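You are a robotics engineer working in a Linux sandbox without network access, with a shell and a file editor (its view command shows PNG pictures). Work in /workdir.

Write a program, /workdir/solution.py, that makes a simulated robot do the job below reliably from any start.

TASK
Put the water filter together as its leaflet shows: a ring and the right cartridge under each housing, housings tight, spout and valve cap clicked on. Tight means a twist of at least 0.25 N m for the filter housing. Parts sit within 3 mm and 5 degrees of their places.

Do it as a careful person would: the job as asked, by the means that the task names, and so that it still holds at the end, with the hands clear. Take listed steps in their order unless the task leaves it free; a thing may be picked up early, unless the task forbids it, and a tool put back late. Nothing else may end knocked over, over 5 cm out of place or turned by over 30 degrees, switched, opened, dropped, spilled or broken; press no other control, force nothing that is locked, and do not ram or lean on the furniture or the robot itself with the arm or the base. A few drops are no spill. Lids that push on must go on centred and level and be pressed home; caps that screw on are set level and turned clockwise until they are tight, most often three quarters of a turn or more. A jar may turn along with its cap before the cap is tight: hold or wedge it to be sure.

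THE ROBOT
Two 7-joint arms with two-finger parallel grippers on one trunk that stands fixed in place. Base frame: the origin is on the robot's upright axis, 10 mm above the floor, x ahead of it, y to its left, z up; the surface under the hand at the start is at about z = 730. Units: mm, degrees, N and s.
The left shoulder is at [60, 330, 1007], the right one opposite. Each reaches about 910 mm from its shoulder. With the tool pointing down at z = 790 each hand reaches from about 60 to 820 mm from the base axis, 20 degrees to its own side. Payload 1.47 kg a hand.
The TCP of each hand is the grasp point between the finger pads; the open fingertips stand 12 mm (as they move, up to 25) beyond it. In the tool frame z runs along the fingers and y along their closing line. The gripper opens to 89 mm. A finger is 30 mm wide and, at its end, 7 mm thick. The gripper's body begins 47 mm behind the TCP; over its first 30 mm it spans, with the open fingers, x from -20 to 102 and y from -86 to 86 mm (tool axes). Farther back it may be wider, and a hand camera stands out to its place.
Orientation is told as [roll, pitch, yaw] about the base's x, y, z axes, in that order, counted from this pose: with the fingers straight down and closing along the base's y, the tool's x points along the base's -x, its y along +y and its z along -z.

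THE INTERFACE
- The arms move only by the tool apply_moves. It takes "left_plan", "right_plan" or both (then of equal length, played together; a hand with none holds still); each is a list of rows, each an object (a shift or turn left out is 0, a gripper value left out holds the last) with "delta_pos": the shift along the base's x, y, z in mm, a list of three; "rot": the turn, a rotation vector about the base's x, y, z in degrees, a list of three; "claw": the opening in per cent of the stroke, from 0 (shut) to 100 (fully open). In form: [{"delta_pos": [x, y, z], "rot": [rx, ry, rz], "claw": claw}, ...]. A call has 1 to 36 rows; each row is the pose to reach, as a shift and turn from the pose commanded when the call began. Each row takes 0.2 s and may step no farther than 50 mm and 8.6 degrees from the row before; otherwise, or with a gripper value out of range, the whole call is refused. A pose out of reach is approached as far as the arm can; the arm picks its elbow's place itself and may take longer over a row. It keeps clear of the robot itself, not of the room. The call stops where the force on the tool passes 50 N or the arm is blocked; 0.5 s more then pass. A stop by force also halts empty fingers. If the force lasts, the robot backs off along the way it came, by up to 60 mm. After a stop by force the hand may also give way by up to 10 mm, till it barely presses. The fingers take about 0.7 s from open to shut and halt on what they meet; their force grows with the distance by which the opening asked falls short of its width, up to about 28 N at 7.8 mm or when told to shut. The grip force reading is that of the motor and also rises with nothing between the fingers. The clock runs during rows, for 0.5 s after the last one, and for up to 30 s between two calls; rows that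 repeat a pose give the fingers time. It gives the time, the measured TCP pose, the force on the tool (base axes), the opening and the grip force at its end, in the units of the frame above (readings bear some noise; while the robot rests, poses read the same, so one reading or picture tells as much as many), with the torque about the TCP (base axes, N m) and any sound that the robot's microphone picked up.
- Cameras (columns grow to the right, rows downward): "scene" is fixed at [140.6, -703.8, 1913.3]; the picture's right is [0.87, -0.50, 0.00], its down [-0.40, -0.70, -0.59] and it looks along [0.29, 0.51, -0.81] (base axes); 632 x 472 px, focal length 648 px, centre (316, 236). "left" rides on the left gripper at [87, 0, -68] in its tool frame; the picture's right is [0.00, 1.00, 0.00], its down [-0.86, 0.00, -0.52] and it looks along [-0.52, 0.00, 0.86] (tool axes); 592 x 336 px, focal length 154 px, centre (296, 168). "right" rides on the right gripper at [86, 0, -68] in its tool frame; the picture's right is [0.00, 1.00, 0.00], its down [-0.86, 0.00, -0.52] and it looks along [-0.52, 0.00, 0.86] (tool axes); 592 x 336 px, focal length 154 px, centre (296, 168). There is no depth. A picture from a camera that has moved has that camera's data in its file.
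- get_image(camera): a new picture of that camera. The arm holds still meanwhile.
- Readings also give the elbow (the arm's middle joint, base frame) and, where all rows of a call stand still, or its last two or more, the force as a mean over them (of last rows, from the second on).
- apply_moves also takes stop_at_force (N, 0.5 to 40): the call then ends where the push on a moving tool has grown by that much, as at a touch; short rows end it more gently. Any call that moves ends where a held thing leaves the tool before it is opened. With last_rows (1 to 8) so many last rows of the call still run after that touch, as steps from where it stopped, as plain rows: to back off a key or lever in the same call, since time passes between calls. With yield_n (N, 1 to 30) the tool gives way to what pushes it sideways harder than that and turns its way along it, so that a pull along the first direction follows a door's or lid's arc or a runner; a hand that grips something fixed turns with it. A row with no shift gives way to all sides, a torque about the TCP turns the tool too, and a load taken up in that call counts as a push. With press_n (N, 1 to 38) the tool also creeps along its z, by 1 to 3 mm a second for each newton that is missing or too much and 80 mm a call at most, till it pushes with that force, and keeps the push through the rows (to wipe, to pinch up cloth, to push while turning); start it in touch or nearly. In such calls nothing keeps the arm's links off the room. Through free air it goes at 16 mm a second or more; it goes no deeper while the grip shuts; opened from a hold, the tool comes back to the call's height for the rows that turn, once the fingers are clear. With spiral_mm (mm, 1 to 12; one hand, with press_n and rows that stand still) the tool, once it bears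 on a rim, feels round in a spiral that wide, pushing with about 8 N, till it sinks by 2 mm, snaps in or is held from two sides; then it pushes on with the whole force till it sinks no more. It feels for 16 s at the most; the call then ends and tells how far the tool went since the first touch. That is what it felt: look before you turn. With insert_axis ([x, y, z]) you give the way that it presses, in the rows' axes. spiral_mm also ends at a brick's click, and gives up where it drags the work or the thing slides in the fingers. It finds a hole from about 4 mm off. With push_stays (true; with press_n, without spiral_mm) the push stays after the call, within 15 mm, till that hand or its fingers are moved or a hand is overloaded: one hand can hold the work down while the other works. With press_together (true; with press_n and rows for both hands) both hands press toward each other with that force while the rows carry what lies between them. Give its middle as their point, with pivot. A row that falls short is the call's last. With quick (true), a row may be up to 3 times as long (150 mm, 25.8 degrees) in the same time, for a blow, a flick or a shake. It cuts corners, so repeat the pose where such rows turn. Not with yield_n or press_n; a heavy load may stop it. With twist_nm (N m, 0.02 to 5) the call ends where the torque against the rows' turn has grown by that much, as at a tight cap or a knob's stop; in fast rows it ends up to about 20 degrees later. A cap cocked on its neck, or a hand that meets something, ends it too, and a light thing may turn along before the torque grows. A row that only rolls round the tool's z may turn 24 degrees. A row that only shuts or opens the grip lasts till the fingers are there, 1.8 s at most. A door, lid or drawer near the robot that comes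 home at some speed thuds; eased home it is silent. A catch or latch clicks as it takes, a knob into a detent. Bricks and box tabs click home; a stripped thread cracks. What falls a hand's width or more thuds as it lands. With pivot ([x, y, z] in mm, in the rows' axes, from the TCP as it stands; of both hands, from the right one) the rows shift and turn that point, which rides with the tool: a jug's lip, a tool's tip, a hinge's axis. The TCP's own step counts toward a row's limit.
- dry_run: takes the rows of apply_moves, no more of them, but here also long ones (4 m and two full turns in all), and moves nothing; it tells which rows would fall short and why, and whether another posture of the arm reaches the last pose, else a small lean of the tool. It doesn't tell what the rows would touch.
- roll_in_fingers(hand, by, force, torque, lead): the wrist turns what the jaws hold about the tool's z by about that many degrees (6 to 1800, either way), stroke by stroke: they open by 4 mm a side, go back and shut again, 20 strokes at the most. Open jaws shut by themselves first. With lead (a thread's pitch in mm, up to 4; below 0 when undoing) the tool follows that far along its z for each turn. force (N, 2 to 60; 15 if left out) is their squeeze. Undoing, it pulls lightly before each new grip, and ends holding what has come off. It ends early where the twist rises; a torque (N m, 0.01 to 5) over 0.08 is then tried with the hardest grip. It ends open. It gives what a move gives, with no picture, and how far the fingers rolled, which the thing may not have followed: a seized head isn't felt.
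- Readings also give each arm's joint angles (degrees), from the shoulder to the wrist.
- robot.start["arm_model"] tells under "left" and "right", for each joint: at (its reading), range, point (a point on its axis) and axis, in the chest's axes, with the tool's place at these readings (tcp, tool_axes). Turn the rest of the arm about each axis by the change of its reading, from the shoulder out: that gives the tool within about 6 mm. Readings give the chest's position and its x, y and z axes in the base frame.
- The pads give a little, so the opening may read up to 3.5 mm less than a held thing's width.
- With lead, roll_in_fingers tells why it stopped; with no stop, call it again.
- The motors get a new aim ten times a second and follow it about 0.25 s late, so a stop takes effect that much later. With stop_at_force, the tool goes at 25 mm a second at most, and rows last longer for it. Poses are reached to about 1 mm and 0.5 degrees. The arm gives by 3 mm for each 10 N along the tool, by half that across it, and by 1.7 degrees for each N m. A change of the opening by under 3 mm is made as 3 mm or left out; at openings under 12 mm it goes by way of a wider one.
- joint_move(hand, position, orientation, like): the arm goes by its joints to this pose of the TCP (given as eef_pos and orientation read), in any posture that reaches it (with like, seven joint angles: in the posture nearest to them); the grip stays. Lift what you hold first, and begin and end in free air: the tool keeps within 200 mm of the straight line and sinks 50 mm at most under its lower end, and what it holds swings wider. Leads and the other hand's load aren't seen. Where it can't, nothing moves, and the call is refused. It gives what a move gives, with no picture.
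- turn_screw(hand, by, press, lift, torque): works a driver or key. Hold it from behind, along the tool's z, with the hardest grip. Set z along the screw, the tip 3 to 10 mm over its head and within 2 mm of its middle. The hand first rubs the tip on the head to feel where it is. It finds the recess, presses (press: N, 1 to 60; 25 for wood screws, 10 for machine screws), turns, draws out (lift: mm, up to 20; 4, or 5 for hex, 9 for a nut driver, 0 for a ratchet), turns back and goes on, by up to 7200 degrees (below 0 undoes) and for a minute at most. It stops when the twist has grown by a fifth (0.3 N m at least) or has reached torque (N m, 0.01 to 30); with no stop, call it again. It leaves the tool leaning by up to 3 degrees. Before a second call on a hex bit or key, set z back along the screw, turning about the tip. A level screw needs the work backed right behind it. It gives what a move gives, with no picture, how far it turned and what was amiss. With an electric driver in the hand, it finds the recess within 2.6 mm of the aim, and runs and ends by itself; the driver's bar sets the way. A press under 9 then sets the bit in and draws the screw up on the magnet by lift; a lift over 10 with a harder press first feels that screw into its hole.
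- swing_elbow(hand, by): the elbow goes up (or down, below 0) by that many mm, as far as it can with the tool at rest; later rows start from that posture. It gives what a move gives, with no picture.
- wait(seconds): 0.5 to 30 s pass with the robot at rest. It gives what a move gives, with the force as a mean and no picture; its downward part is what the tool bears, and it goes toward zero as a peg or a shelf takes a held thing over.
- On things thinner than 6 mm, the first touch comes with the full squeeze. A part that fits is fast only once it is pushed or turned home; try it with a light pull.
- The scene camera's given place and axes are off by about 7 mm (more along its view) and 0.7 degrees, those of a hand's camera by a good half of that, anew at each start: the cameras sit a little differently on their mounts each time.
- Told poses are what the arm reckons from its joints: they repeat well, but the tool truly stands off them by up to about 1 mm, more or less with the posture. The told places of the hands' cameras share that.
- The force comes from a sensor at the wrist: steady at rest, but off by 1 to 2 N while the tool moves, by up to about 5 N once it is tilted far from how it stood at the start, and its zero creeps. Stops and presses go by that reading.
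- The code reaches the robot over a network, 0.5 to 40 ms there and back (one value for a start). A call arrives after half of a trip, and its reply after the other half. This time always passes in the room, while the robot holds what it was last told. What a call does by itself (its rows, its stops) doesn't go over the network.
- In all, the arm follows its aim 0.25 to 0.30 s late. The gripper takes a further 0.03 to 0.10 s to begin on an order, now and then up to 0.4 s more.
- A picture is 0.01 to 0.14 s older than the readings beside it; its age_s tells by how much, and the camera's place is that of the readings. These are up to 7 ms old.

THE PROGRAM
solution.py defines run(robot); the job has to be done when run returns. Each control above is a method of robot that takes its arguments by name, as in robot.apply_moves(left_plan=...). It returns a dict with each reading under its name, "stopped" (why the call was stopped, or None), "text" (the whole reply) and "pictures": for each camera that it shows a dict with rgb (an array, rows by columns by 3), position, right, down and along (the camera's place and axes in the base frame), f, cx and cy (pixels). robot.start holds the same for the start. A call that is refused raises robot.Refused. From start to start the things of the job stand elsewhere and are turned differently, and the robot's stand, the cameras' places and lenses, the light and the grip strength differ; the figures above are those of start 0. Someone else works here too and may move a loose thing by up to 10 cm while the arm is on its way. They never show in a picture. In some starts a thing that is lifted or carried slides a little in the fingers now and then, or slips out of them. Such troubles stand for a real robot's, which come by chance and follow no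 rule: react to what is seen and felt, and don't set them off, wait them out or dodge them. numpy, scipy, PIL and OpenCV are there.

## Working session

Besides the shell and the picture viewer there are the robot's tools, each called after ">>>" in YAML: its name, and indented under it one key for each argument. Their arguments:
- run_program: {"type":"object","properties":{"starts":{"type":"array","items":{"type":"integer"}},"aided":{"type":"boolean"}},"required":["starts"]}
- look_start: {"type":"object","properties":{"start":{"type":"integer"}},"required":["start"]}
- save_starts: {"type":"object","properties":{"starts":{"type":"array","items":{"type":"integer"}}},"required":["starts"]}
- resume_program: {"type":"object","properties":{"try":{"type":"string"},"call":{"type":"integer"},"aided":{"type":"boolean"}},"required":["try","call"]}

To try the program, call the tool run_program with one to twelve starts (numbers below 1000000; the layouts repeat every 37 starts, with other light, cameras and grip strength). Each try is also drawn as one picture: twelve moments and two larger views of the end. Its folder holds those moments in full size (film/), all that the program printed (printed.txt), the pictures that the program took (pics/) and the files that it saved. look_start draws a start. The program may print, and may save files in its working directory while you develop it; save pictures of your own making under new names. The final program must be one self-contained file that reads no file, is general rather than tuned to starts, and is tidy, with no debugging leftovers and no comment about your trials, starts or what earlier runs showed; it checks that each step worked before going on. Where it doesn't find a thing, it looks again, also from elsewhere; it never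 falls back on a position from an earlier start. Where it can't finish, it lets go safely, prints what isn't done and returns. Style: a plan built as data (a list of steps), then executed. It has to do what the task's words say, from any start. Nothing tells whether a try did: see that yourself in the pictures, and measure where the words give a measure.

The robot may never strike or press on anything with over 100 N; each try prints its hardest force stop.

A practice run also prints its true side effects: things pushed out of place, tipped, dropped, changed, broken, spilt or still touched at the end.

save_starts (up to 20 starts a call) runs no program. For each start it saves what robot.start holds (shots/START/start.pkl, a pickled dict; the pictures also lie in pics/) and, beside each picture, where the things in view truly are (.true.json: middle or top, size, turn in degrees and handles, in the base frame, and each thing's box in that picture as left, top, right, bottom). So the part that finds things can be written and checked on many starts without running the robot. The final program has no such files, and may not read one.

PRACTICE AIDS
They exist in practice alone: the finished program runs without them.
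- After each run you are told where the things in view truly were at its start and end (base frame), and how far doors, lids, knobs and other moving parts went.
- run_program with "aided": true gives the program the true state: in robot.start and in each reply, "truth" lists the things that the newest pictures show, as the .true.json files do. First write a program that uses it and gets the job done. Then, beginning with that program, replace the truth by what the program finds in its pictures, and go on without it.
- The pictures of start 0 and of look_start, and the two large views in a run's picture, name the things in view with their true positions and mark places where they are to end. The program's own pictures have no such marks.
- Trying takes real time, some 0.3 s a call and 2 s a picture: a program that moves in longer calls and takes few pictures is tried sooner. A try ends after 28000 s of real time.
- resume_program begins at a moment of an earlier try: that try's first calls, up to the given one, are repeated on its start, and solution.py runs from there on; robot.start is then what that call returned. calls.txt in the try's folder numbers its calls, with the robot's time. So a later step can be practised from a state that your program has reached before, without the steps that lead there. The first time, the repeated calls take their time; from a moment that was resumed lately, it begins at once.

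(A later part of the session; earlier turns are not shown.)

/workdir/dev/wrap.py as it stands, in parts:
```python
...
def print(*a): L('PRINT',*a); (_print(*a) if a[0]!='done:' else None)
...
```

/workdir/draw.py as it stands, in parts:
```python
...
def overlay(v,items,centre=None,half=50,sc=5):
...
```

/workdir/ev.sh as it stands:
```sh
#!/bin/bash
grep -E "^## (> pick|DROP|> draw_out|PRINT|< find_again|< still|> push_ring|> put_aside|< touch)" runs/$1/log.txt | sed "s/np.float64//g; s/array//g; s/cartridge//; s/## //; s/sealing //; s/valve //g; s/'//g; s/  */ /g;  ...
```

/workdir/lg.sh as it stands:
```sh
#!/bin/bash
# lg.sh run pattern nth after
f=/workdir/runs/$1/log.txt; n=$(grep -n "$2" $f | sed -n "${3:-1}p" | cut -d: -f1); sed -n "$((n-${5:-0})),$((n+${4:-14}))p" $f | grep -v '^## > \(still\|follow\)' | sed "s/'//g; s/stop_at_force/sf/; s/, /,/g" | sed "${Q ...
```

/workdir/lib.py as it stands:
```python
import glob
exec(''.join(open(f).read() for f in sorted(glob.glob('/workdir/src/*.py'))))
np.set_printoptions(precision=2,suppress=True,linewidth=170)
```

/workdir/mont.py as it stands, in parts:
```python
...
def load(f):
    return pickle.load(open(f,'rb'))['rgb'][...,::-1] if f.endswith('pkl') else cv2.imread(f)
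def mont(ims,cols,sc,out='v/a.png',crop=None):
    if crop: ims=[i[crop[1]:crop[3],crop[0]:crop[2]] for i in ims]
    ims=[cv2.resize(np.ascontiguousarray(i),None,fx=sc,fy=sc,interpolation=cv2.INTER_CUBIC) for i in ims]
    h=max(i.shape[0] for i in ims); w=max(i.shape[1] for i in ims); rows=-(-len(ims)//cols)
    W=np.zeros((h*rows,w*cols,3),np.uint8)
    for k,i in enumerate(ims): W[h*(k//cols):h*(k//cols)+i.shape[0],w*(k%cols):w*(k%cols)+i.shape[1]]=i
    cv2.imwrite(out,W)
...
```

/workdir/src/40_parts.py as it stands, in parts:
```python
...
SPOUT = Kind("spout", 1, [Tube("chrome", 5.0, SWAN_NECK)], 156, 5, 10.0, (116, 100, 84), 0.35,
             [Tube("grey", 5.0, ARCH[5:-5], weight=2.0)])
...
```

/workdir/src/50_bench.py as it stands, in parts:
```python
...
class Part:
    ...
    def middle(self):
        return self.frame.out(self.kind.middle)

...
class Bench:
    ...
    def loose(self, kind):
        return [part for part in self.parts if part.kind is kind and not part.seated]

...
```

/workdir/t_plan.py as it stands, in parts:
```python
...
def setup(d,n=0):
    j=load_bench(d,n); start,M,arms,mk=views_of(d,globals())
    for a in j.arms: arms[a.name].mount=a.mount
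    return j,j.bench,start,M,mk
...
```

>>> run_program:
  starts: [111,112,113,114,115,116,117,118,119,120,121,122]

```text
start 111: the program ran to its end; ended at 864 s after 362 calls; force stops 0; side effects: none; picture: runs/031_start111/film.png
truly, at the start (base frame, mm): filter base middle [576.0, -68.0, 769.0], turned 127.0 degrees; cotton cartridge middle [577.0, 177.0, 795.0], turned -26.0 degrees; carbon cartridge middle [675.0, 202.0, 795.0], turned -84.0 degrees; ceramic cartridge middle [406.0, 158.0, 787.0], turned 123.0 degrees; sealing ring middle [559.0, -335.0, 759.0], turned -86.0 degrees; sealing ring middle [649.0, -329.0, 759.0], turned -86.0 degrees; sealing ring middle [739.0, -323.0, 759.0], turned -86.0 degrees; filter housing middle [422.0, 258.0, 773.0], turned -174.0 degrees; filter housing middle [596.0, 273.0, 776.0], turned 91.0 degrees; filter housing middle [681.0, 279.0, 776.0], turned -157.0 degrees; swan-neck spout middle [707.0, -411.0, 826.0], turned -176.0 degrees; valve cap middle [474.0, -385.0, 750.0], turned -154.0 degrees; cartridge board middle [581.0, 238.0, 745.0], turned -84.0 degrees; seal board middle [652.0, -369.0, 755.0], turned -86.0 degrees
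truly, at the end (base frame, mm): filter base middle [573.0, -68.0, 769.0], turned 126.0 degrees; cotton cartridge middle [643.0, -164.0, 819.0], turned -57.0 degrees; carbon cartridge middle [593.0, -95.0, 819.0], turned -116.0 degrees; ceramic cartridge middle [543.0, -26.0, 819.0], turned 123.0 degrees; sealing ring middle [644.0, -163.0, 775.0], turned -73.0 degrees; filter housing middle [543.0, -26.0, 825.0], turned 67.0 degrees; filter housing middle [594.0, -95.0, 825.0], turned 50.0 degrees; filter housing middle [644.0, -164.0, 825.0], turned 54.0 degrees; swan-neck spout middle [452.0, 54.0, 851.0], turned 126.0 degrees; valve cap middle [515.0, 56.0, 785.0], turned -167.0 degrees; peg middle [639.0, 558.0, 782.0], turned -85.0 degrees; thumb nut middle [654.0, 505.0, 756.0], turned -85.0 degrees; seal board middle [651.0, -369.0, 755.0], turned -86.0 degrees; cartridge board middle [581.0, 238.0, 745.0], turned -84.0 degrees; peg middle [702.0, 564.0, 782.0], turned -85.0 degrees

start 112: the program ran to its end; ended at 705 s after 312 calls; force stops 0; side effects: none; picture: runs/031_start112/film.png
truly, at the start (base frame, mm): filter base middle [564.0, 41.0, 773.0], turned -97.0 degrees; cotton cartridge middle [546.0, 292.0, 799.0], turned -86.0 degrees; carbon cartridge middle [636.0, 298.0, 799.0], turned -86.0 degrees; ceramic cartridge middle [361.0, 379.0, 791.0], turned 36.0 degrees; sealing ring middle [499.0, -234.0, 763.0], turned -100.0 degrees; sealing ring middle [588.0, -250.0, 763.0], turned -100.0 degrees; sealing ring middle [676.0, -266.0, 763.0], turned -100.0 degrees; filter housing middle [450.0, 370.0, 801.0], turned -86.0 degrees; filter housing middle [540.0, 376.0, 801.0], turned -86.0 degrees; filter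 housing middle [630.0, 383.0, 801.0], turned -86.0 degrees; swan-neck spout middle [625.0, -343.0, 831.0], turned 170.0 degrees; valve cap middle [494.0, -296.0, 763.0], turned 73.0 degrees; seal board middle [581.0, -290.0, 759.0], turned -100.0 degrees; cartridge board middle [543.0, 337.0, 749.0], turned -86.0 degrees
truly, at the end (base frame, mm): filter base middle [558.0, 43.0, 773.0], turned -97.0 degrees; cotton cartridge middle [572.0, 161.0, 823.0], turned -58.0 degrees; carbon cartridge middle [562.0, 77.0, 823.0], turned -176.0 degrees; ceramic cartridge middle [552.0, -8.0, 823.0], turned -24.0 degrees; sealing ring middle [552.0, -7.0, 779.0], turned -87.0 degrees; filter housing middle [552.0, -7.0, 829.0], turned -142.0 degrees; filter housing middle [562.0, 77.0, 829.0], turned -144.0 degrees; filter housing middle [573.0, 161.0, 829.0], turned -112.0 degrees; swan-neck spout middle [563.0, -129.0, 856.0], turned -97.0 degrees; valve cap middle [516.0, -87.0, 790.0], turned 105.0 degrees; cartridge board middle [543.0, 337.0, 749.0], turned -86.0 degrees; seal board middle [581.0, -289.0, 759.0], turned -100.0 degrees; peg middle [626.0, 653.0, 786.0], turned -86.0 degrees; thumb nut middle [640.0, 600.0, 761.0], turned -86.0 degrees
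ring on collar 1: the part has slipped out

start 113: the program ran to its end; ended at 732 s after 305 calls; force stops 0; side effects: none; picture: runs/031_start113/film.png
truly, at the start (base frame, mm): filter base middle [546.0, -143.0, 776.0], turned 30.0 degrees; cotton cartridge middle [606.0, 115.0, 802.0], turned 102.0 degrees; carbon cartridge middle [685.0, 74.0, 802.0], turned 72.0 degrees; ceramic cartridge middle [415.0, 141.0, 794.0], turned 20.0 degrees; sealing ring middle [467.0, -432.0, 766.0], turned -95.0 degrees; sealing ring middle [556.0, -440.0, 766.0], turned -95.0 degrees; sealing ring middle [646.0, -448.0, 766.0], turned -95.0 degrees; filter housing middle [508.0, 189.0, 804.0], turned -95.0 degrees; filter housing middle [598.0, 181.0, 804.0], turned -95.0 degrees; filter housing middle [688.0, 173.0, 804.0], turned -95.0 degrees; swan-neck spout middle [601.0, -529.0, 834.0], turned 175.0 degrees; valve cap middle [365.0, -491.0, 757.0], turned -129.0 degrees; seal board middle [553.0, -480.0, 762.0], turned -95.0 degrees
truly, at the end (base frame, mm): filter base middle [543.0, -141.0, 776.0], turned 30.0 degrees; cotton cartridge middle [440.0, -200.0, 826.0], turned 116.0 degrees; carbon cartridge middle [514.0, -158.0, 826.0], turned 87.0 degrees; ceramic cartridge middle [587.0, -116.0, 826.0], turned 110.0 degrees; sealing ring middle [588.0, -116.0, 782.0], turned -111.0 degrees; filter housing middle [514.0, -158.0, 832.0], turned -148.0 degrees; filter housing middle [440.0, -201.0, 832.0], turned -164.0 degrees; filter housing middle [588.0, -116.0, 832.0], turned -104.0 degrees; swan-neck spout middle [678.0, -34.0, 858.0], turned 30.0 degrees; valve cap middle [672.0, -97.0, 793.0], turned -129.0 degrees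; seal board middle [551.0, -479.0, 762.0], turned -95.0 degrees; peg middle [728.0, 440.0, 789.0], turned -95.0 degrees

start 114: the program ran to its end; ended at 645 s after 265 calls; force stops 0; side effects: none; picture: runs/031_start114/film.png
truly, at the start (base frame, mm): filter base middle [509.0, -60.0, 758.0], turned -102.0 degrees; cotton cartridge middle [511.0, 186.0, 784.0], turned -95.0 degrees; carbon cartridge middle [578.0, 184.0, 784.0], turned 178.0 degrees; ceramic cartridge middle [451.0, 209.0, 784.0], turned -10.0 degrees; sealing ring middle [383.0, -320.0, 748.0], turned -97.0 degrees; sealing ring middle [472.0, -331.0, 748.0], turned -97.0 degrees; sealing ring middle [561.0, -343.0, 748.0], turned -97.0 degrees; filter housing middle [429.0, 278.0, 786.0], turned -95.0 degrees; filter housing middle [519.0, 270.0, 786.0], turned -95.0 degrees; filter housing middle [608.0, 262.0, 786.0], turned -95.0 degrees; swan-neck spout middle [514.0, -422.0, 816.0], turned 173.0 degrees; valve cap middle [292.0, -451.0, 740.0], turned -109.0 degrees; cartridge board middle [515.0, 230.0, 734.0], turned -95.0 degrees; seal board middle [467.0, -371.0, 744.0], turned -97.0 degrees
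truly, at the end (base frame, mm): filter base middle [509.0, -58.0, 758.0], turned -102.0 degrees; cotton cartridge middle [534.0, 58.0, 808.0], turned 175.0 degrees; carbon cartridge middle [516.0, -25.0, 808.0], turned -167.0 degrees; ceramic cartridge middle [498.0, -108.0, 808.0], turned 34.0 degrees; filter housing middle [534.0, 58.0, 814.0], turned -118.0 degrees; filter housing middle [498.0, -108.0, 814.0], turned -162.0 degrees; filter housing middle [516.0, -25.0, 814.0], turned -159.0 degrees; swan-neck spout middle [498.0, -230.0, 840.0], turned -103.0 degrees; valve cap middle [455.0, -184.0, 775.0], turned -167.0 degrees; seal board middle [467.0, -371.0, 744.0], turned -97.0 degrees; peg middle [647.0, 530.0, 771.0], turned -95.0 degrees; cartridge board middle [515.0, 230.0, 734.0], turned -95.0 degrees; thumb nut middle [652.0, 475.0, 746.0], turned -95.0 degrees; peg middle [709.0, 525.0, 771.0], turned -95.0 degrees

start 115: the program ran to its end; ended at 681 s after 290 calls; force stops 0; side effects: none; picture: runs/031_start115/film.png
truly, at the start (base frame, mm): filter base middle [598.0, 171.0, 763.0], turned -136.0 degrees; cotton cartridge middle [554.0, 384.0, 789.0], turned 83.0 degrees; carbon cartridge middle [668.0, 383.0, 789.0], turned -139.0 degrees; ceramic cartridge middle [483.0, 336.0, 789.0], turned -113.0 degrees; sealing ring middle [600.0, -173.0, 753.0], turned -78.0 degrees; sealing ring middle [688.0, -154.0, 753.0], turned -78.0 degrees; sealing ring middle [776.0, -135.0, 753.0], turned -78.0 degrees; filter housing middle [450.0, 437.0, 769.0], turned 149.0 degrees; filter housing middle [577.0, 457.0, 791.0], turned -80.0 degrees; filter housing middle [666.0, 473.0, 791.0], turned -80.0 degrees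; swan-neck spout middle [758.0, -226.0, 821.0], turned -168.0 degrees; valve cap middle [576.0, -273.0, 753.0], turned -168.0 degrees; cartridge board middle [584.0, 418.0, 739.0], turned -80.0 degrees; seal board middle [697.0, -193.0, 749.0], turned -78.0 degrees
truly, at the end (base frame, mm): filter base middle [599.0, 171.0, 763.0], turned -136.0 degrees; cotton cartridge middle [684.0, 254.0, 813.0], turned 53.0 degrees; carbon cartridge middle [623.0, 194.0, 813.0], turned 164.0 degrees; ceramic cartridge middle [562.0, 136.0, 813.0], turned -127.0 degrees; sealing ring middle [685.0, 254.0, 769.0], turned 62.0 degrees; sealing ring middle [623.0, 195.0, 769.0], turned 54.0 degrees; sealing ring middle [563.0, 136.0, 769.0], turned 70.0 degrees; filter housing middle [562.0, 136.0, 819.0], turned 84.0 degrees; filter housing middle [684.0, 254.0, 819.0], turned -114.0 degrees; filter housing middle [623.0, 195.0, 819.0], turned -100.0 degrees; swan-neck spout middle [494.0, 35.0, 845.0], turned -136.0 degrees; valve cap middle [484.0, 97.0, 780.0], turned -34.0 degrees; cartridge board middle [584.0, 418.0, 739.0], turned -80.0 degrees

start 116: the program ran to its end; ended at 501 s after 281 calls; force stops 0; side effects: none; picture: runs/031_start116/film.png
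truly, at the start (base frame, mm): filter base middle [542.0, -66.0, 770.0], turned 51.0 degrees; cotton cartridge middle [553.0, 209.0, 796.0], turned -86.0 degrees; carbon cartridge middle [618.0, 209.0, 796.0], turned -1.0 degrees; ceramic cartridge middle [439.0, 199.0, 796.0], turned 92.0 degrees; sealing ring middle [498.0, -308.0, 760.0], turned -86.0 degrees; sealing ring middle [588.0, -302.0, 760.0], turned -86.0 degrees; sealing ring middle [678.0, -296.0, 760.0], turned -86.0 degrees; filter housing middle [457.0, 288.0, 798.0], turned -86.0 degrees; filter housing middle [547.0, 294.0, 798.0], turned -86.0 degrees; filter housing middle [637.0, 300.0, 798.0], turned -86.0 degrees; swan-neck spout middle [646.0, -383.0, 828.0], turned -176.0 degrees; valve cap middle [457.0, -396.0, 760.0], turned 138.0 degrees; cartridge board middle [550.0, 254.0, 746.0], turned -86.0 degrees; seal board middle [590.0, -342.0, 756.0], turned -86.0 degrees
truly, at the end (base frame, mm): filter base middle [542.0, -66.0, 770.0], turned 51.0 degrees; cotton cartridge middle [553.0, 209.0, 796.0], turned -86.0 degrees; carbon cartridge middle [618.0, 209.0, 796.0], turned -1.0 degrees; ceramic cartridge middle [439.0, 199.0, 796.0], turned 92.0 degrees; sealing ring middle [521.0, -92.0, 776.0], turned -11.0 degrees; sealing ring middle [467.0, -158.0, 776.0], turned -54.0 degrees; sealing ring middle [679.0, -169.0, 744.0], turned -58.0 degrees; filter housing middle [457.0, 288.0, 798.0], turned -86.0 degrees; filter housing middle [547.0, 294.0, 798.0], turned -86.0 degrees; filter housing middle [637.0, 300.0, 798.0], turned -86.0 degrees; swan-neck spout middle [647.0, -385.0, 828.0], turned -177.0 degrees; valve cap middle [457.0, -396.0, 760.0], turned 138.0 degrees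; seal board middle [592.0, -343.0, 756.0], turned -87.0 degrees; peg middle [637.0, 568.0, 783.0], turned -86.0 degrees; cartridge board middle [550.0, 254.0, 746.0], turned -86.0 degrees; thumb nut middle [651.0, 514.0, 758.0], turned -86.0 degrees
ring on collar 3: the part has slipped out
ring on collar 3: the sealing ring has slipped out
ring on collar 3: the fingers met something over the sealing ring
ring on collar 3: the fingers met something over the sealing ring
ring on collar 3: the fingers met something over the sealing ring
ring on collar 3: the fingers met something over the sealing ring
ring on collar 3: the fingers met something over the sealing ring
ring on collar 3: the fingers met something over the sealing ring
ring on collar 3: the fingers met something over the sealing ring
ring on collar 3: the fingers met something over the sealing ring
ring on collar 3: the fingers met something over the sealing ring
ring on collar 3: the fingers met something over the sealing ring
ring on collar 3: the fingers met something over the sealing ring
not done: ring on collar 3; cotton cartridge on spigot 1; carbon cartridge on spigot 2; ceramic cartridge on spigot 3; housing 1 screwed tight; housing 2 screwed tight; housing 3 screwed tight; valve cap clicked on; spout clicked on

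start 117: the program ran to its end; ended at 1257 s after 621 calls; force stops 0; side effects: none; picture: runs/031_start117/film.png
truly, at the start (base frame, mm): filter base middle [596.0, -218.0, 762.0], turned -30.0 degrees; cotton cartridge middle [692.0, 105.0, 788.0], turned -100.0 degrees; carbon cartridge middle [776.0, 70.0, 788.0], turned -144.0 degrees; ceramic cartridge middle [582.0, 103.0, 788.0], turned 9.0 degrees; sealing ring middle [474.0, -372.0, 752.0], turned -105.0 degrees; sealing ring middle [561.0, -395.0, 752.0], turned -105.0 degrees; sealing ring middle [647.0, -418.0, 752.0], turned -105.0 degrees; filter housing middle [617.0, 204.0, 790.0], turned -100.0 degrees; filter housing middle [706.0, 189.0, 790.0], turned -100.0 degrees; filter housing middle [795.0, 174.0, 790.0], turned -100.0 degrees; swan-neck spout middle [590.0, -491.0, 820.0], turned 165.0 degrees; valve cap middle [393.0, -369.0, 744.0], turned -161.0 degrees; seal board middle [550.0, -434.0, 748.0], turned -105.0 degrees
truly, at the end (base frame, mm): filter base middle [595.0, -217.0, 762.0], turned -31.0 degrees; cotton cartridge middle [493.0, -156.0, 812.0], turned -85.0 degrees; carbon cartridge middle [566.0, -199.0, 812.0], turned 140.0 degrees; ceramic cartridge middle [638.0, -243.0, 812.0], turned -22.0 degrees; sealing ring middle [493.0, -156.0, 768.0], turned -139.0 degrees; sealing ring middle [565.0, -199.0, 768.0], turned -88.0 degrees; sealing ring middle [639.0, -243.0, 768.0], turned -72.0 degrees; filter housing middle [493.0, -156.0, 818.0], turned -140.0 degrees; filter housing middle [639.0, -243.0, 818.0], turned -52.0 degrees; filter housing middle [566.0, -199.0, 818.0], turned -139.0 degrees; swan-neck spout middle [789.0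, -147.0, 742.0], turned 31.0 degrees; valve cap middle [697.0, -307.0, 779.0], turned -146.0 degrees; seal board middle [552.0, -419.0, 748.0], turned -101.0 degrees
carbon cartridge on spigot 2: the part has slipped out
spout clicked on: the part has slipped out
spout clicked on: the fingers met something over the spout
spout clicked on: the fingers met something over the spout
spout clicked on: the fingers met something over the spout
spout clicked on: the spout does not go onto its seat
not done: spout clicked on

start 118: the program ran to its end; ended at 675 s after 273 calls; force stops 0; side effects: none; picture: runs/031_start118/film.png
truly, at the start (base frame, mm): filter base middle [515.0, -155.0, 761.0], turned -35.0 degrees; cotton cartridge middle [575.0, 145.0, 787.0], turned 7.0 degrees; carbon cartridge middle [682.0, 130.0, 787.0], turned -94.0 degrees; ceramic cartridge middle [409.0, 168.0, 779.0], turned 118.0 degrees; sealing ring middle [467.0, -405.0, 751.0], turned -96.0 degrees; sealing ring middle [556.0, -415.0, 751.0], turned -96.0 degrees; sealing ring middle [646.0, -424.0, 751.0], turned -96.0 degrees; filter housing middle [507.0, 226.0, 789.0], turned -94.0 degrees; filter housing middle [597.0, 221.0, 789.0], turned -94.0 degrees; filter housing middle [687.0, 215.0, 789.0], turned -94.0 degrees; swan-neck spout middle [600.0, -505.0, 818.0], turned 174.0 degrees; valve cap middle [431.0, -492.0, 750.0], turned 66.0 degrees; cartridge board middle [595.0, 181.0, 737.0], turned -94.0 degrees; seal board middle [552.0, -454.0, 747.0], turned -96.0 degrees
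truly, at the end (base frame, mm): filter base middle [514.0, -154.0, 761.0], turned -35.0 degrees; cotton cartridge middle [417.0, -86.0, 811.0], turned -68.0 degrees; carbon cartridge middle [487.0, -134.0, 811.0], turned -93.0 degrees; ceramic cartridge middle [556.0, -184.0, 811.0], turned -167.0 degrees; sealing ring middle [556.0, -183.0, 767.0], turned -63.0 degrees; filter housing middle [556.0, -184.0, 817.0], turned -71.0 degrees; filter housing middle [417.0, -85.0, 817.0], turned -129.0 degrees; filter housing middle [486.0, -134.0, 817.0], turned -131.0 degrees; swan-neck spout middle [668.0, -231.0, 843.0], turned -35.0 degrees; valve cap middle [608.0, -253.0, 777.0], turned 148.0 degrees; seal board middle [552.0, -455.0, 747.0], turned -96.0 degrees; peg middle [700.0, 476.0, 774.0], turned -93.0 degrees; thumb nut middle [707.0, 421.0, 748.0], turned -93.0 degrees
housing 1 screwed tight: the housing has moved

start 119: the program ran to its end; ended at 677 s after 266 calls; force stops 0; side effects: none; picture: runs/031_start119/film.png
truly, at the start (base frame, mm): filter base middle [593.0, -68.0, 774.0], turned 159.0 degrees; cotton cartridge middle [578.0, 192.0, 800.0], turned -87.0 degrees; carbon cartridge middle [646.0, 198.0, 800.0], turned 178.0 degrees; ceramic cartridge middle [502.0, 163.0, 800.0], turned 122.0 degrees; sealing ring middle [534.0, -327.0, 764.0], turned -86.0 degrees; sealing ring middle [623.0, -321.0, 764.0], turned -86.0 degrees; sealing ring middle [713.0, -315.0, 764.0], turned -86.0 degrees; filter housing middle [484.0, 272.0, 802.0], turned -87.0 degrees; filter housing middle [574.0, 277.0, 802.0], turned -87.0 degrees; filter housing middle [664.0, 282.0, 802.0], turned -87.0 degrees; swan-neck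 spout middle [681.0, -402.0, 832.0], turned -176.0 degrees; valve cap middle [523.0, -466.0, 760.0], turned -94.0 degrees; cartridge board middle [576.0, 237.0, 750.0], turned -87.0 degrees; seal board middle [626.0, -361.0, 760.0], turned -86.0 degrees
truly, at the end (base frame, mm): filter base middle [591.0, -66.0, 774.0], turned 159.0 degrees; cotton cartridge middle [702.0, -109.0, 824.0], turned -148.0 degrees; carbon cartridge middle [623.0, -79.0, 824.0], turned -153.0 degrees; ceramic cartridge middle [545.0, -47.0, 824.0], turned 92.0 degrees; sealing ring middle [703.0, -109.0, 780.0], turned -54.0 degrees; filter housing middle [702.0, -109.0, 830.0], turned -173.0 degrees; filter housing middle [544.0, -47.0, 830.0], turned -143.0 degrees; filter housing middle [623.0, -78.0, 830.0], turned -128.0 degrees; swan-neck spout middle [424.0, -28.0, 856.0], turned 159.0 degrees; valve cap middle [476.0, 7.0, 791.0], turned -8.0 degrees; seal board middle [626.0, -360.0, 760.0], turned -86.0 degrees; peg middle [673.0, 544.0, 787.0], turned -86.0 degrees; cartridge board middle [576.0, 237.0, 750.0], turned -87.0 degrees; thumb nut middle [686.0, 491.0, 761.0], turned -86.0 degrees

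start 120: the program ran to its end; ended at 814 s after 339 calls; force stops 0; side effects: none; picture: runs/031_start120/film.png
truly, at the start (base frame, mm): filter base middle [580.0, -193.0, 760.0], turned -5.0 degrees; cotton cartridge middle [604.0, 124.0, 786.0], turned 75.0 degrees; carbon cartridge middle [689.0, 100.0, 786.0], turned -92.0 degrees; ceramic cartridge middle [509.0, 108.0, 786.0], turned -92.0 degrees; sealing ring middle [489.0, -397.0, 750.0], turned -92.0 degrees; sealing ring middle [579.0, -400.0, 750.0], turned -92.0 degrees; sealing ring middle [669.0, -404.0, 750.0], turned -92.0 degrees; filter housing middle [447.0, 179.0, 765.0], turned -179.0 degrees; filter housing middle [603.0, 189.0, 788.0], turned -92.0 degrees; filter housing middle [693.0, 185.0, 788.0], turned -92.0 degrees; swan-neck spout middle [628.0, -488.0, 818.0], turned 178.0 degrees; valve cap middle [455.0, -597.0, 742.0], turned 13.0 degrees; cartridge board middle [601.0, 149.0, 736.0], turned -92.0 degrees; seal board middle [577.0, -440.0, 746.0], turned -92.0 degrees
truly, at the end (base frame, mm): filter base middle [577.0, -192.0, 760.0], turned -6.0 degrees; cotton cartridge middle [459.0, -180.0, 810.0], turned -31.0 degrees; carbon cartridge middle [544.0, -188.0, 810.0], turned -33.0 degrees; ceramic cartridge middle [628.0, -197.0, 810.0], turned -124.0 degrees; sealing ring middle [628.0, -196.0, 766.0], turned -20.0 degrees; sealing ring middle [544.0, -189.0, 766.0], turned -65.0 degrees; filter housing middle [628.0, -197.0, 816.0], turned 87.0 degrees; filter housing middle [459.0, -180.0, 816.0], turned -129.0 degrees; filter housing middle [544.0, -188.0, 816.0], turned -85.0 degrees; swan-neck spout middle [749.0, -183.0, 843.0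], turned -6.0 degrees; valve cap middle [708.0, -231.0, 777.0], turned -17.0 degrees; seal board middle [573.0, -440.0, 746.0], turned -93.0 degrees; peg middle [719.0, 455.0, 773.0], turned -92.0 degrees
housing 3 screwed tight: the housing is not tight yet
housing 3 screwed tight: the right arm fell short

start 121: the program ran to its end; ended at 917 s after 413 calls; force stops 0; side effects: none; picture: runs/031_start121/film.png
truly, at the start (base frame, mm): filter base middle [623.0, -137.0, 772.0], turned 60.0 degrees; cotton cartridge middle [653.0, 122.0, 798.0], turned -66.0 degrees; carbon cartridge middle [746.0, 106.0, 798.0], turned -116.0 degrees; ceramic cartridge middle [573.0, 112.0, 798.0], turned -33.0 degrees; sealing ring middle [601.0, -441.0, 762.0], turned -82.0 degrees; sealing ring middle [691.0, -429.0, 762.0], turned -82.0 degrees; sealing ring middle [780.0, -417.0, 762.0], turned -82.0 degrees; filter housing middle [545.0, 200.0, 800.0], turned -88.0 degrees; filter housing middle [635.0, 204.0, 800.0], turned -88.0 degrees; filter housing middle [725.0, 208.0, 800.0], turned -88.0 degrees; swan-neck spout middle [754.0, -506.0, 829.0], turned -172.0 degrees; valve cap middle [501.0, -449.0, 753.0], turned 58.0 degrees; cartridge board middle [637.0, 164.0, 748.0], turned -88.0 degrees
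truly, at the end (base frame, mm): filter base middle [622.0, -137.0, 772.0], turned 60.0 degrees; cotton cartridge middle [562.0, -239.0, 822.0], turned -37.0 degrees; carbon cartridge middle [604.0, -165.0, 822.0], turned -131.0 degrees; ceramic cartridge middle [648.0, -92.0, 822.0], turned 12.0 degrees; sealing ring middle [647.0, -92.0, 778.0], turned -58.0 degrees; filter housing middle [562.0, -239.0, 828.0], turned -117.0 degrees; filter housing middle [605.0, -166.0, 828.0], turned -19.0 degrees; filter housing middle [648.0, -93.0, 828.0], turned -110.0 degrees; swan-neck spout middle [685.0, 23.0, 854.0], turned 60.0 degrees; valve cap middle [712.0, -34.0, 788.0], turned -17.0 degrees; seal board middle [696.0, -468.0, 758.0], turned -83.0 degrees
ring on collar 3: the part has slipped out
ring on collar 3: the part has slipped out
spout clicked on: the spout has moved

start 122: the program ran to its end; ended at 751 s after 317 calls; force stops 0; side effects: none; picture: runs/031_start122/film.png
truly, at the start (base frame, mm): filter base middle [591.0, 98.0, 774.0], turned 134.0 degrees; cotton cartridge middle [606.0, 334.0, 800.0], turned 53.0 degrees; carbon cartridge middle [680.0, 363.0, 800.0], turned -82.0 degrees; ceramic cartridge middle [502.0, 339.0, 800.0], turned -82.0 degrees; sealing ring middle [558.0, -210.0, 764.0], turned -77.0 degrees; sealing ring middle [645.0, -189.0, 764.0], turned -77.0 degrees; sealing ring middle [733.0, -168.0, 764.0], turned -77.0 degrees; filter housing middle [460.0, 424.0, 781.0], turned -167.0 degrees; filter housing middle [579.0, 435.0, 802.0], turned -82.0 degrees; filter housing middle [668.0, 448.0, 802.0], turned -82.0 degrees; swan-neck spout middle [716.0, -259.0, 832.0], turned -167.0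 degrees; valve cap middle [531.0, -307.0, 764.0], turned -94.0 degrees; cartridge board middle [585.0, 396.0, 750.0], turned -82.0 degrees; seal board middle [654.0, -228.0, 760.0], turned -77.0 degrees; thumb nut middle [637.0, 659.0, 762.0], turned -81.0 degrees; peg middle [619.0, 710.0, 787.0], turned -81.0 degrees
truly, at the end (base frame, mm): filter base middle [589.0, 100.0, 774.0], turned 133.0 degrees; cotton cartridge middle [669.0, 13.0, 824.0], turned 52.0 degrees; carbon cartridge middle [612.0, 75.0, 824.0], turned -83.0 degrees; ceramic cartridge middle [554.0, 137.0, 824.0], turned -98.0 degrees; sealing ring middle [611.0, 75.0, 780.0], turned -38.0 degrees; sealing ring middle [669.0, 13.0, 780.0], turned -92.0 degrees; sealing ring middle [554.0, 138.0, 780.0], turned -48.0 degrees; filter housing middle [554.0, 138.0, 830.0], turned 86.0 degrees; filter housing middle [612.0, 75.0, 830.0], turned -136.0 degrees; filter housing middle [669.0, 13.0, 830.0], turned -133.0 degrees; swan-neck spout middle [454.0, 207.0, 856.0], turned 133.0 degrees; valve cap middle [516.0, 216.0, 791.0], turned 35.0 degrees; cartridge board middle [585.0, 396.0, 750.0], turned -82.0 degrees; thumb nut middle [637.0, 659.0, 762.0], turned -81.0 degrees; peg middle [619.0, 710.0, 787.0], turned -81.0 degrees
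```

```bash
cd /workdir && W=150 ./ev.sh 031_start116 | sed -n 5,32p; W=200 ./lg.sh 031_start116 '> pick' 5 12 0
```

```text
< still (True, 0.97, )
!! ring on collar 2
> pick ring [ 677 -297 759] ease 10.2 right lean 0/0 roll -5/-3 goal [574 -28.4 791]
< still (True, 0.97, )
!! the part has slipped out
> pick ring [ 659 -299 756 ] ease 6.6 right lean 0/-0 roll -78/-2 goal [ 680 -170 751]
< still (True, 0.97, )
!! the ring has slipped out
> pick ring [ 658 -305 755] ease 6.5 right lean 0/-1 roll -63/-1 goal [ 680 -170 751]
< still (True, 0.97, )
< find (([ 679, -169, 743]), 1.00, )
> pick ring [ 679 -169 743] ease 12.9 right lean 0/0 roll -2/-3 goal [574 -28.6 791]
< still (True, 0.96, )
< find (([ 679, -169, 743]), 1.00, )
!! the fingers met something over the ring
> pick ring [ 679 -169 743] ease 12.8 right lean 0/0 roll -28/2 goal [574 -28.6 791]
< still (True, 0.97, )
< find (([ 679, -169, 743]), 1.00, )
!! the fingers met something over the ring
> pick ring [ 679 -169 743] ease 12.8 right lean 0/0 roll 29/-3 goal [574 -28.6 791]
< still (True, 0.97, )
< find (([ 679, -169, 743]), 0.99, )
!! the fingers met something over the ring
> pick ring [ 679 -169 743] ease 12.8 right lean 0/0 roll -58/2 goal [574 -28.6 791]
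< still (True, 0.96, )
< find (([ 679, -169, 743]), 1.00, )
!! the fingers met something over the ring
> pick ring [ 679 -169 743] ease 12.8 right lean 0/0 roll 59/-3 goal [574 -28.6 791]
## > pick sealing ring [ 658.6 -305.8  755.4] ease 6.5 right lean 0/-1 roll -63/-1 goal [ 680.  -170.   751.7]
128 t263 l 4  -> [369.8,439.6,1037.0] [-0.1,24.8,-179.6] F[0.5,-1.0,-1.0] Tz0.06 g88.8/0.0 
129 t264 joint l 0  -> [370.0,440.0,1036.5] [-0.1,24.8,179.9] F[0.7,-0.9,-1.3] Tz0.05 g88.8/0.2 
130 t269 r 20  -> [678.9,-293.9,806.5] [0.1,0.3,119.7] F[-0.1,0.3,-0.3] Tz-0.02 g45.1/0.0 
131 pic right #36
## < still_there (True,0.97,)
132 t270 r 2  -> [679.5,-293.1,793.9] [0.0,-0.1,120.0] F[0.2,0.0,-0.5] Tz-0.03 g20.4/0.0 
133 t272 r 10 {sf: 3.0} -> [679.2,-293.3,783.9] [0.0,0.0,120.0] F[0.0,0.0,0.3] Tz-0.01 g20.4/0.1 ["STOP 10 (right hand): force
134 t273 r 2  -> [679.2,-293.3,783.9] [0.0,0.0,120.0] F[0.1,0.0,-0.3] Tz-0.02 g20.4/0.0 
135 t274 r 1  -> [678.2,-293.2,784.1] [0.0,0.0,120.0] F[-0.3,0.1,-0.2] Tz-0.02 g9.2/27.6 
136 t276 r 7 {sf: 7.0} -> [678.7,-292.9,812.8] [0.0,0.0,120.0] F[-0.3,0.2,-0.8] Tz-0.02 g9.2/27.1 
## < pick (([ 0.4,23.4,29.9]),([ -0.3,  8.8,-56.6]))
```

```bash
cd /workdir && W=150 ./ev.sh 031_start117 | tail -42; cat draw.py mont.py
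```

```text
!! the fingers met something over the spout
> draw_out (([ 648, -495, 747]), Pose(at=([ 652, -514, 775]), turn=(14.311635661751758), lean=0), ([23.3, 5.9, 0. ]))
< still (True, 0.57, )
< find (([ 651, -495, 745]), 0.55, )
> draw_out (([ 651, -495, 745]), Pose(at=([ 654, -522 , 774]), turn=(329116356617518), lean=0), ([12.2, 20.6, 0. ]))
< still (True, 0.40, )
< find (([ 653, -491, 745]), 0.59, )
> draw_out (([ 653, -491, 745]), Pose(at=([ 652, -503, 774]), turn=(59.31163566175176), lean=0), ([12.2, 20.6, 0. ]))
< still (True, 0.60, )
< find (([ 656 , -483, 746]), 0.54, )
> draw_out (([ 656 , -483, 746]), Pose(at=([ 653, -515, 775]), turn=(284116356617518), lean=0), ([23.3, 5.9, 0. ]))
< still (True, 0.53, )
< find (([ 655, -484 , 745]), 0.57, )
> draw_out (([ 655, -484 , 745]), Pose(at=([ 655, -495, 774]), turn=(59.31163566175176), lean=0), ([12.2, 20.6, 0. ]))
< still (True, 0.58, )
< find (([ 657, -480, 745]), 0.58, )
> pick spout [ 657 -480 745] ease 8.4 right lean 20/20 roll 115/-114 goal [637 -75. 738]
< still (True, 0.46, )
< find (([ 657, -480, 745]), 0.58, )
!! the fingers met something over the spout
> pick spout [ 657 -480 745] ease 5.9 right lean 20/20 roll 115/-114 goal [637 -75. 738]
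< still (True, 0.51, )
< find (([ 657, -478, 745]), 0.58, )
!! the fingers met something over the spout
> draw_out (([ 657, -478, 745]), Pose(at=([ 653, -500, 774]), turn=(2391163566175175), lean=0), ([12.2, 20.6, 0. ]))
< still (True, 0.51, )
< find (([ 658, -476, 745]), 0.58, )
> draw_out (([ 658, -476, 745]), Pose(at=([ 652, -500, 776]), turn=(59.31163566175176), lean=-15), ([12.2, 20.6, 0. ]))
< still (True, 0.57, )
< find (([ 658, -474, 745]), 0.58, )
> draw_out (([ 658, -474, 745]), Pose(at=([ 656, -506, 774]), turn=(1041163566175175), lean=0), ([23.3, 5.9, 0. ]))
< still (True, 0.62, )
< find (([ 661, -473 , 745]), 0.62, )
> pick spout [ 661 -473 745] ease 5.1 right lean 20/20 roll 116/-114 goal [637 -75. 738]
< still (True, 0.49, )
< find (([599, -1.6, 740 ]), 0.51, )
> pick spout [599 -1.6 740 ] ease 12.6 right lean -30/58 roll 60/120 goal [ 724 -262 768]
< still (True, 0.67, )
!! the spout does not go onto its seat
> put_aside 
< find (([ 758, -164, 737]), 0.65, )
!! spout clicked on
import cv2,numpy as np
def overlay(v,items,centre=None,half=50,sc=5):
    im=cv2.resize(np.clip(v.rgb,0,255).astype(np.uint8)[...,::-1],None,fx=sc,fy=sc,interpolation=cv2.INTER_CUBIC)
    for shapes,f in items:
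        for sh in shapes:
            p,n,c=(a[0] for a in sh.outline(f.into(v.camera().at)[None]))
            for q in v.project(f.out(p[c])): cv2.circle(im,tuple(int(x) for x in np.clip((q+.5)*sc,-1e4,1e4)),1,(0,255,255),-1)
    if centre is None: return im
    u,w=((v.project(centre)+.5)*sc).astype(int); h=half*sc
    im=cv2.copyMakeBorder(im,h,h,h,h,0); u=np.clip(u,0,im.shape[1]-2*h); w=np.clip(w,0,im.shape[0]-2*h)
    return im[w:w+2*h,u:u+2*h]
import sys,pickle,cv2,numpy as np
def load(f):
    return pickle.load(open(f,'rb'))['rgb'][...,::-1] if f.endswith('pkl') else cv2.imread(f)
def mont(ims,cols,sc,out='v/a.png',crop=None):
    if crop: ims=[i[crop[1]:crop[3],crop[0]:crop[2]] for i in ims]
    ims=[cv2.resize(np.ascontiguousarray(i),None,fx=sc,fy=sc,interpolation=cv2.INTER_CUBIC) for i in ims]
    h=max(i.shape[0] for i in ims); w=max(i.shape[1] for i in ims); rows=-(-len(ims)//cols)
    W=np.zeros((h*rows,w*cols,3),np.uint8)
    for k,i in enumerate(ims): W[h*(k//cols):h*(k//cols)+i.shape[0],w*(k%cols):w*(k%cols)+i.shape[1]]=i
    cv2.imwrite(out,W)
if __name__=='__main__':
    a=sys.argv[1:]; crop=None
    if a[2].count(',')==3: crop=list(map(int,a.pop(2).split(',')))
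    mont([load(f) for f in a[2:]],int(a[0]),float(a[1]),crop=crop)
```

```bash
cd /workdir && W=200 ./lg.sh 031_start116 '> pick' 6 9 0; python - <<'E'
import pickle,glob
for f in sorted(glob.glob('runs/031_start116/bench*.pkl')): B=pickle.load(open(f,'rb')); print(f,B['top'],B['mounts'])
E
grep -A1 "stop_at_force': 3.0" runs/031_start116/log.txt | grep stop_at | cut -c1-130 | head -12
```

```text
## > pick sealing ring [ 679.4 -169.6  743.1] ease 12.9 right lean 0/0 roll -2/-3 goal [574.1 -28.6 791.1]
148 t300 r 14  -> [673.3,-147.2,789.7] [0.1,0.1,-165.0] F[-0.1,0.3,-0.8] Tz-0.02 g45.1/0.1 
149 pic right #40
## < still_there (True,0.96,)
150 t301 r 2  -> [672.2,-146.8,776.4] [0.2,0.1,-165.0] F[0.1,-0.1,-0.3] Tz-0.02 g20.4/0.1 
151 t303 r 9 {sf: 3.0} -> [673.2,-146.8,768.4] [-0.2,0.0,-165.0] F[0.0,0.2,-0.2] Tz-0.01 g20.4/0.0 ["STOP 7 (right hand): force
152 t304 r 2  -> [673.3,-146.7,768.5] [-0.2,0.0,-165.0] F[-0.2,0.1,-0.3] Tz-0.02 g20.4/0.2 
153 t305 r 1  -> [673.3,-146.7,768.5] [-0.2,0.0,-165.0] F[0.0,0.2,-0.2] Tz-0.02 g20.4/0.2 
154 t306 r 2  -> [672.1,-147.1,790.5] [-0.2,0.0,-164.9] F[-0.2,-0.1,-0.4] Tz-0.02 g20.4/0.0 
runs/031_start116/bench101.pkl 741.0811570455094 {'left': array([ 4.19312288, -2.11785858,  0.54885335,  0.20780014, -0.10393573,
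       -0.2016745 ]), 'right': array([ 1.6715614 , -0.60783406,  3.70664674,  0.01623334,  0.45446515,
       -0.39655746])}
runs/031_start116/bench127.pkl 741.0811570455094 {'left': array([ 4.19312288, -2.11785858,  0.54885335,  0.20780014, -0.10393573,
       -0.2016745 ]), 'right': array([ 1.6715614 , -0.60783406,  3.70664674,  0.01623334,  0.45446515,
       -0.39655746])}
runs/031_start116/bench40.pkl 741.0811570455094 {'left': array([ 4.19312288, -2.11785858,  0.54885335,  0.20780014, -0.10393573,
       -0.2016745 ]), 'right': array([ 1.6715614 , -0.60783406,  3.70664674,  0.01623334,  0.45446515,
       -0.39655746])}
46 t100 apply r 9 {'stop_at_force': 3.0} -> [587.6, -279.4, 783.8] [0.1, -0.1, 179.9] F[-0.4, 0.2, 0.3] Tz-0.01 g19.6/0.0 q[-30, 3
54 t111 apply r 8 {'stop_at_force': 3.0} -> [454.5, -139.4, 813.4] [0.0, 0.3, -150.0] F[-0.1, 0.2, 0.3] Tz-0.02 g9.2/28.2 q[-30, 1
64 t126 apply r 9 {'stop_at_force': 3.0} -> [514.4, -292.4, 783.9] [0.1, 0.5, 135.0] F[0.2, 0.1, 0.0] Tz-0.01 g20.0/0.0 q[-34, 20,
72 t138 apply r 8 {'stop_at_force': 3.0} -> [507.5, -74.6, 813.6] [-0.1, 0.1, -149.8] F[-0.1, 0.1, 0.1] Tz-0.01 g9.2/28.0 q[-18, 3
82 t154 apply r 9 {'stop_at_force': 3.0} -> [678.2, -273.2, 784.2] [-0.3, 0.0, -179.7] F[-0.3, -0.1, 0.3] Tz0.0 g19.6/0.2 q[-22, 4
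107 t208 apply r 9 {'stop_at_force': 3.0} -> [682.3, -292.6, 784.2] [0.0, 0.2, 105.1] F[0.0, 0.1, -0.1] Tz-0.02 g19.2/0.0 q[-29, 5
133 t272 apply r 10 {'stop_at_force': 3.0} -> [679.2, -293.3, 783.9] [0.0, 0.0, 120.0] F[0.0, 0.0, 0.3] Tz-0.01 g20.4/0.1 q[-29, 5
140 t285 apply r 18 {'stop_at_force': 3.0} -> [674.7, -146.2, 773.4] [-0.1, -2.6, -165.0] F[-0.1, 0.0, -0.5] Tz-0.02 g9.2/27.6 q[-
151 t303 apply r 9 {'stop_at_force': 3.0} -> [673.2, -146.8, 768.4] [-0.2, 0.0, -165.0] F[0.0, 0.2, -0.2] Tz-0.01 g20.4/0.0 q[0, 4
163 t322 apply r 9 {'stop_at_force': 3.0} -> [673.5, -192.1, 768.4] [0.0, 0.2, 165.1] F[-0.1, 0.3, 0.0] Tz-0.03 g19.6/0.0 q[0, 46,
175 t339 apply r 10 {'stop_at_force': 3.0} -> [662.5, -153.3, 768.4] [-0.1, 0.0, -135.1] F[0.1, 0.2, -0.2] Tz-0.02 g20.0/0.1 q[-4,
187 t356 apply r 9 {'stop_at_force': 3.0} -> [663.4, -185.4, 768.5] [0.0, 0.1, 135.0] F[-0.2, -0.1, 0.0] Tz-0.02 g20.0/0.0 q[6, 43
```

```bash
cd /workdir && W=150 ./ev.sh 031_start117 | tail -54 | head -13; grep -n "pic right" runs/031_start117/log.txt | sed -n 45,75p | tr '\n' ' '; W=200 ./lg.sh 031_start117 '> pick spout' 1 50 0 | grep -v "^[0-9]* t[0-9]* [lr] [0-9]*  -> .*g88" | head -40
```

```text
< still (True, 1.00, )
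!! housing 3 screwed tight
> pick cap [ 393 -369 742] ease 13.2 right lean 0/-0 roll -8/-2 goal [ 698 -307 769]
< still (True, 1.00, )
< touch_top 0.9699801049773669
!! cap clicked on
> pick spout [ 623 -499 819] ease 14.1 right lean 0/-1 roll 2/144 goal [ 723 -263 768]
< still (True, 0.83, )
!! the part has slipped out
> pick spout [ 649 -499 748] ease 9.0 right lean 20/16 roll 112/-111 goal [637 -75. 738]
< still (True, 0.52, )
< find (([ 648, -495, 747]), 0.53, )
!! the fingers met something over the spout
495:309 pic right #65 497:311 pic right #66 501:313 pic right #67 510:319 pic right #68 512:321 pic right #69 516:323 pic right #70 525:329 pic right #71 527:331 pic right #72 531:333 pic right #73 540:339 pic right #74 542:341 pic right #75 546:343 pic right #76 556:350 pic right #77 558:352 pic right #78 564:355 pic right #79 574:362 pic right #80 576:364 pic right #81 582:367 pic right #82 591:373 pic right #83 593:375 pic right #84 597:377 pic right #85 606:383 pic right #86 608:385 pic right #87 612:387 pic right #88 621:393 pic right #89 623:395 pic right #90 627:397 pic right #91 638:403 pic right #92 646:409 pic right #93 648:411 pic right #94 652:413 pic right #95 ## > pick spout [ 623.7 -499.6  819.3] ease 14.1 right lean 0/-1 roll 2/144 goal [ 723.6 -263.2  768.3]
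256 t659 r 13  -> [616.0,-497.1,939.2] [0.0,0.0,165.4] F[0.1,-0.2,0.7] Tz-0.02 g49.3/0.1 
257 pic right #51
## < still_there (True,0.83,)
258 t660 r 2  -> [616.8,-497.7,924.0] [0.0,-0.1,165.5] F[0.0,-0.1,0.8] Tz0.0 g24.0/0.1 
259 t663 r 11 {sf: 4.0} -> [616.7,-498.3,876.2] [0.0,-0.1,165.4] F[-0.1,0.0,0.7] Tz0.0 g24.0/0.0 
260 t664 r 1  -> [616.6,-498.4,876.2] [0.0,-0.1,165.4] F[-0.1,-0.3,0.8] Tz-0.01 g9.9/27.8 
261 t666 r 7 {sf: 7.0} -> [616.6,-498.3,904.1] [0.0,0.0,165.4] F[0.2,-0.4,0.0] Tz-0.02 g9.9/28.2 
## < pick (([  9.2, -0. ,134.9]),([ -0.9, -0. ,-57.3]))
## > insert 
262 t669 r 29  -> [658.5,-413.3,972.1] [0.1,-0.3,-134.6] F[-0.1,-0.6,1.0] Tz-0.01 g0.0/22.0 [STOP 12 (right hand): the held thing left the tool; the commanded pose is now the measured one]
## PRINT spout clicked on: the part has slipped out
263 t671 r 6  -> [658.6,-413.8,1011.9] [0.1,-0.3,-134.7] F[0.2,-0.2,0.4] Tz-0.01 g0.0/22.1 
## > overview 
265 pic right #52
267 pic right #53
269 pic right #54
271 t682 joint r 0  -> [369.6,-439.9,1037.5] [-0.1,24.9,179.9] F[-0.1,-0.2,0.3] Tz0.0 g88.8/0.2 
273 pic left #55
275 pic left #56
277 pic left #57
## > take_stock 
## < take_stock [(spou,[650.0,-500.0,749.0],94)]
## > pick spout [ 649.7 -499.6  748.5] ease 9.0 right lean 20/16 roll 112/-111 goal [637.5 -75.  738.3]
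279 t722 joint l 0  -> [370.6,439.7,1037.2] [-0.1,25.1,179.8] F[-0.2,0.8,-1.6] Tz-0.03 g88.8/0.0 
280 t727 r 20  -> [633.1,-546.3,803.7] [0.0,20.0,-110.1] F[0.4,0.4,0.8] Tz0.0 g48.8/0.0 
281 pic right #58
## < still_there (True,0.52,)
282 t728 r 2  -> [634.8,-538.9,792.1] [0.1,20.0,-110.1] F[0.4,0.0,0.7] Tz0.0 g24.0/0.1 
283 t730 r 6 {sf: 4.0} -> [636.1,-535.0,781.1] [0.0,20.0,-110.1] F[0.7,-0.1,1.2] Tz0.02 g24.0/0.1 ["STOP 5 (right hand): force
284 t731 r 2  -> [636.1,-535.3,781.1] [0.0,20.0,-110.1] F[0.7,-0.1,0.8] Tz0.03 g24.0/0.0 
285 t732 r 1  -> [636.1,-535.3,781.1] [0.1,20.0,-110.1] F[0.7,0.0,0.8] Tz0.02 g24.0/0.1 
286 t732 r 2  -> [632.9,-542.7,805.3] [0.1,20.0,-110.1] F[0.2,-0.2,1.0] Tz0.0 g24.0/0.0 
## > find_again 
288 pic right #59
290 pic right #60
## < find_again (([ 648.6,-495.9, 747.1]),0.53,)
## PRINT spout clicked on: the fingers met something over the spout
```

```bash
cd /workdir && export OMP_NUM_THREADS=1; cat > t_a.py <<'E'
from t_plan import *; from draw import *; from mont import mont
j,b,start,M,mk=setup('031_start117',2)
print([ (p.kind.name,p.middle.round(),p.seated) for p in b.parts if not p.seated], b.top)
p=b.loose(SPOUT)[0]
ims=[overlay(mk(M[k]),[(SPOUT.shapes,p.frame)],p.middle,110,2) for k in (58,59,60,91,92,93)]
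mont(ims,3,1)
E
python t_a.py; ls runs/031_start117/bench*
```

```text
[('spout', array([ 650., -500.,  749.]), False)] 733.2662444602988
runs/031_start117/bench133.pkl
runs/031_start117/bench277.pkl
runs/031_start117/bench39.pkl
```

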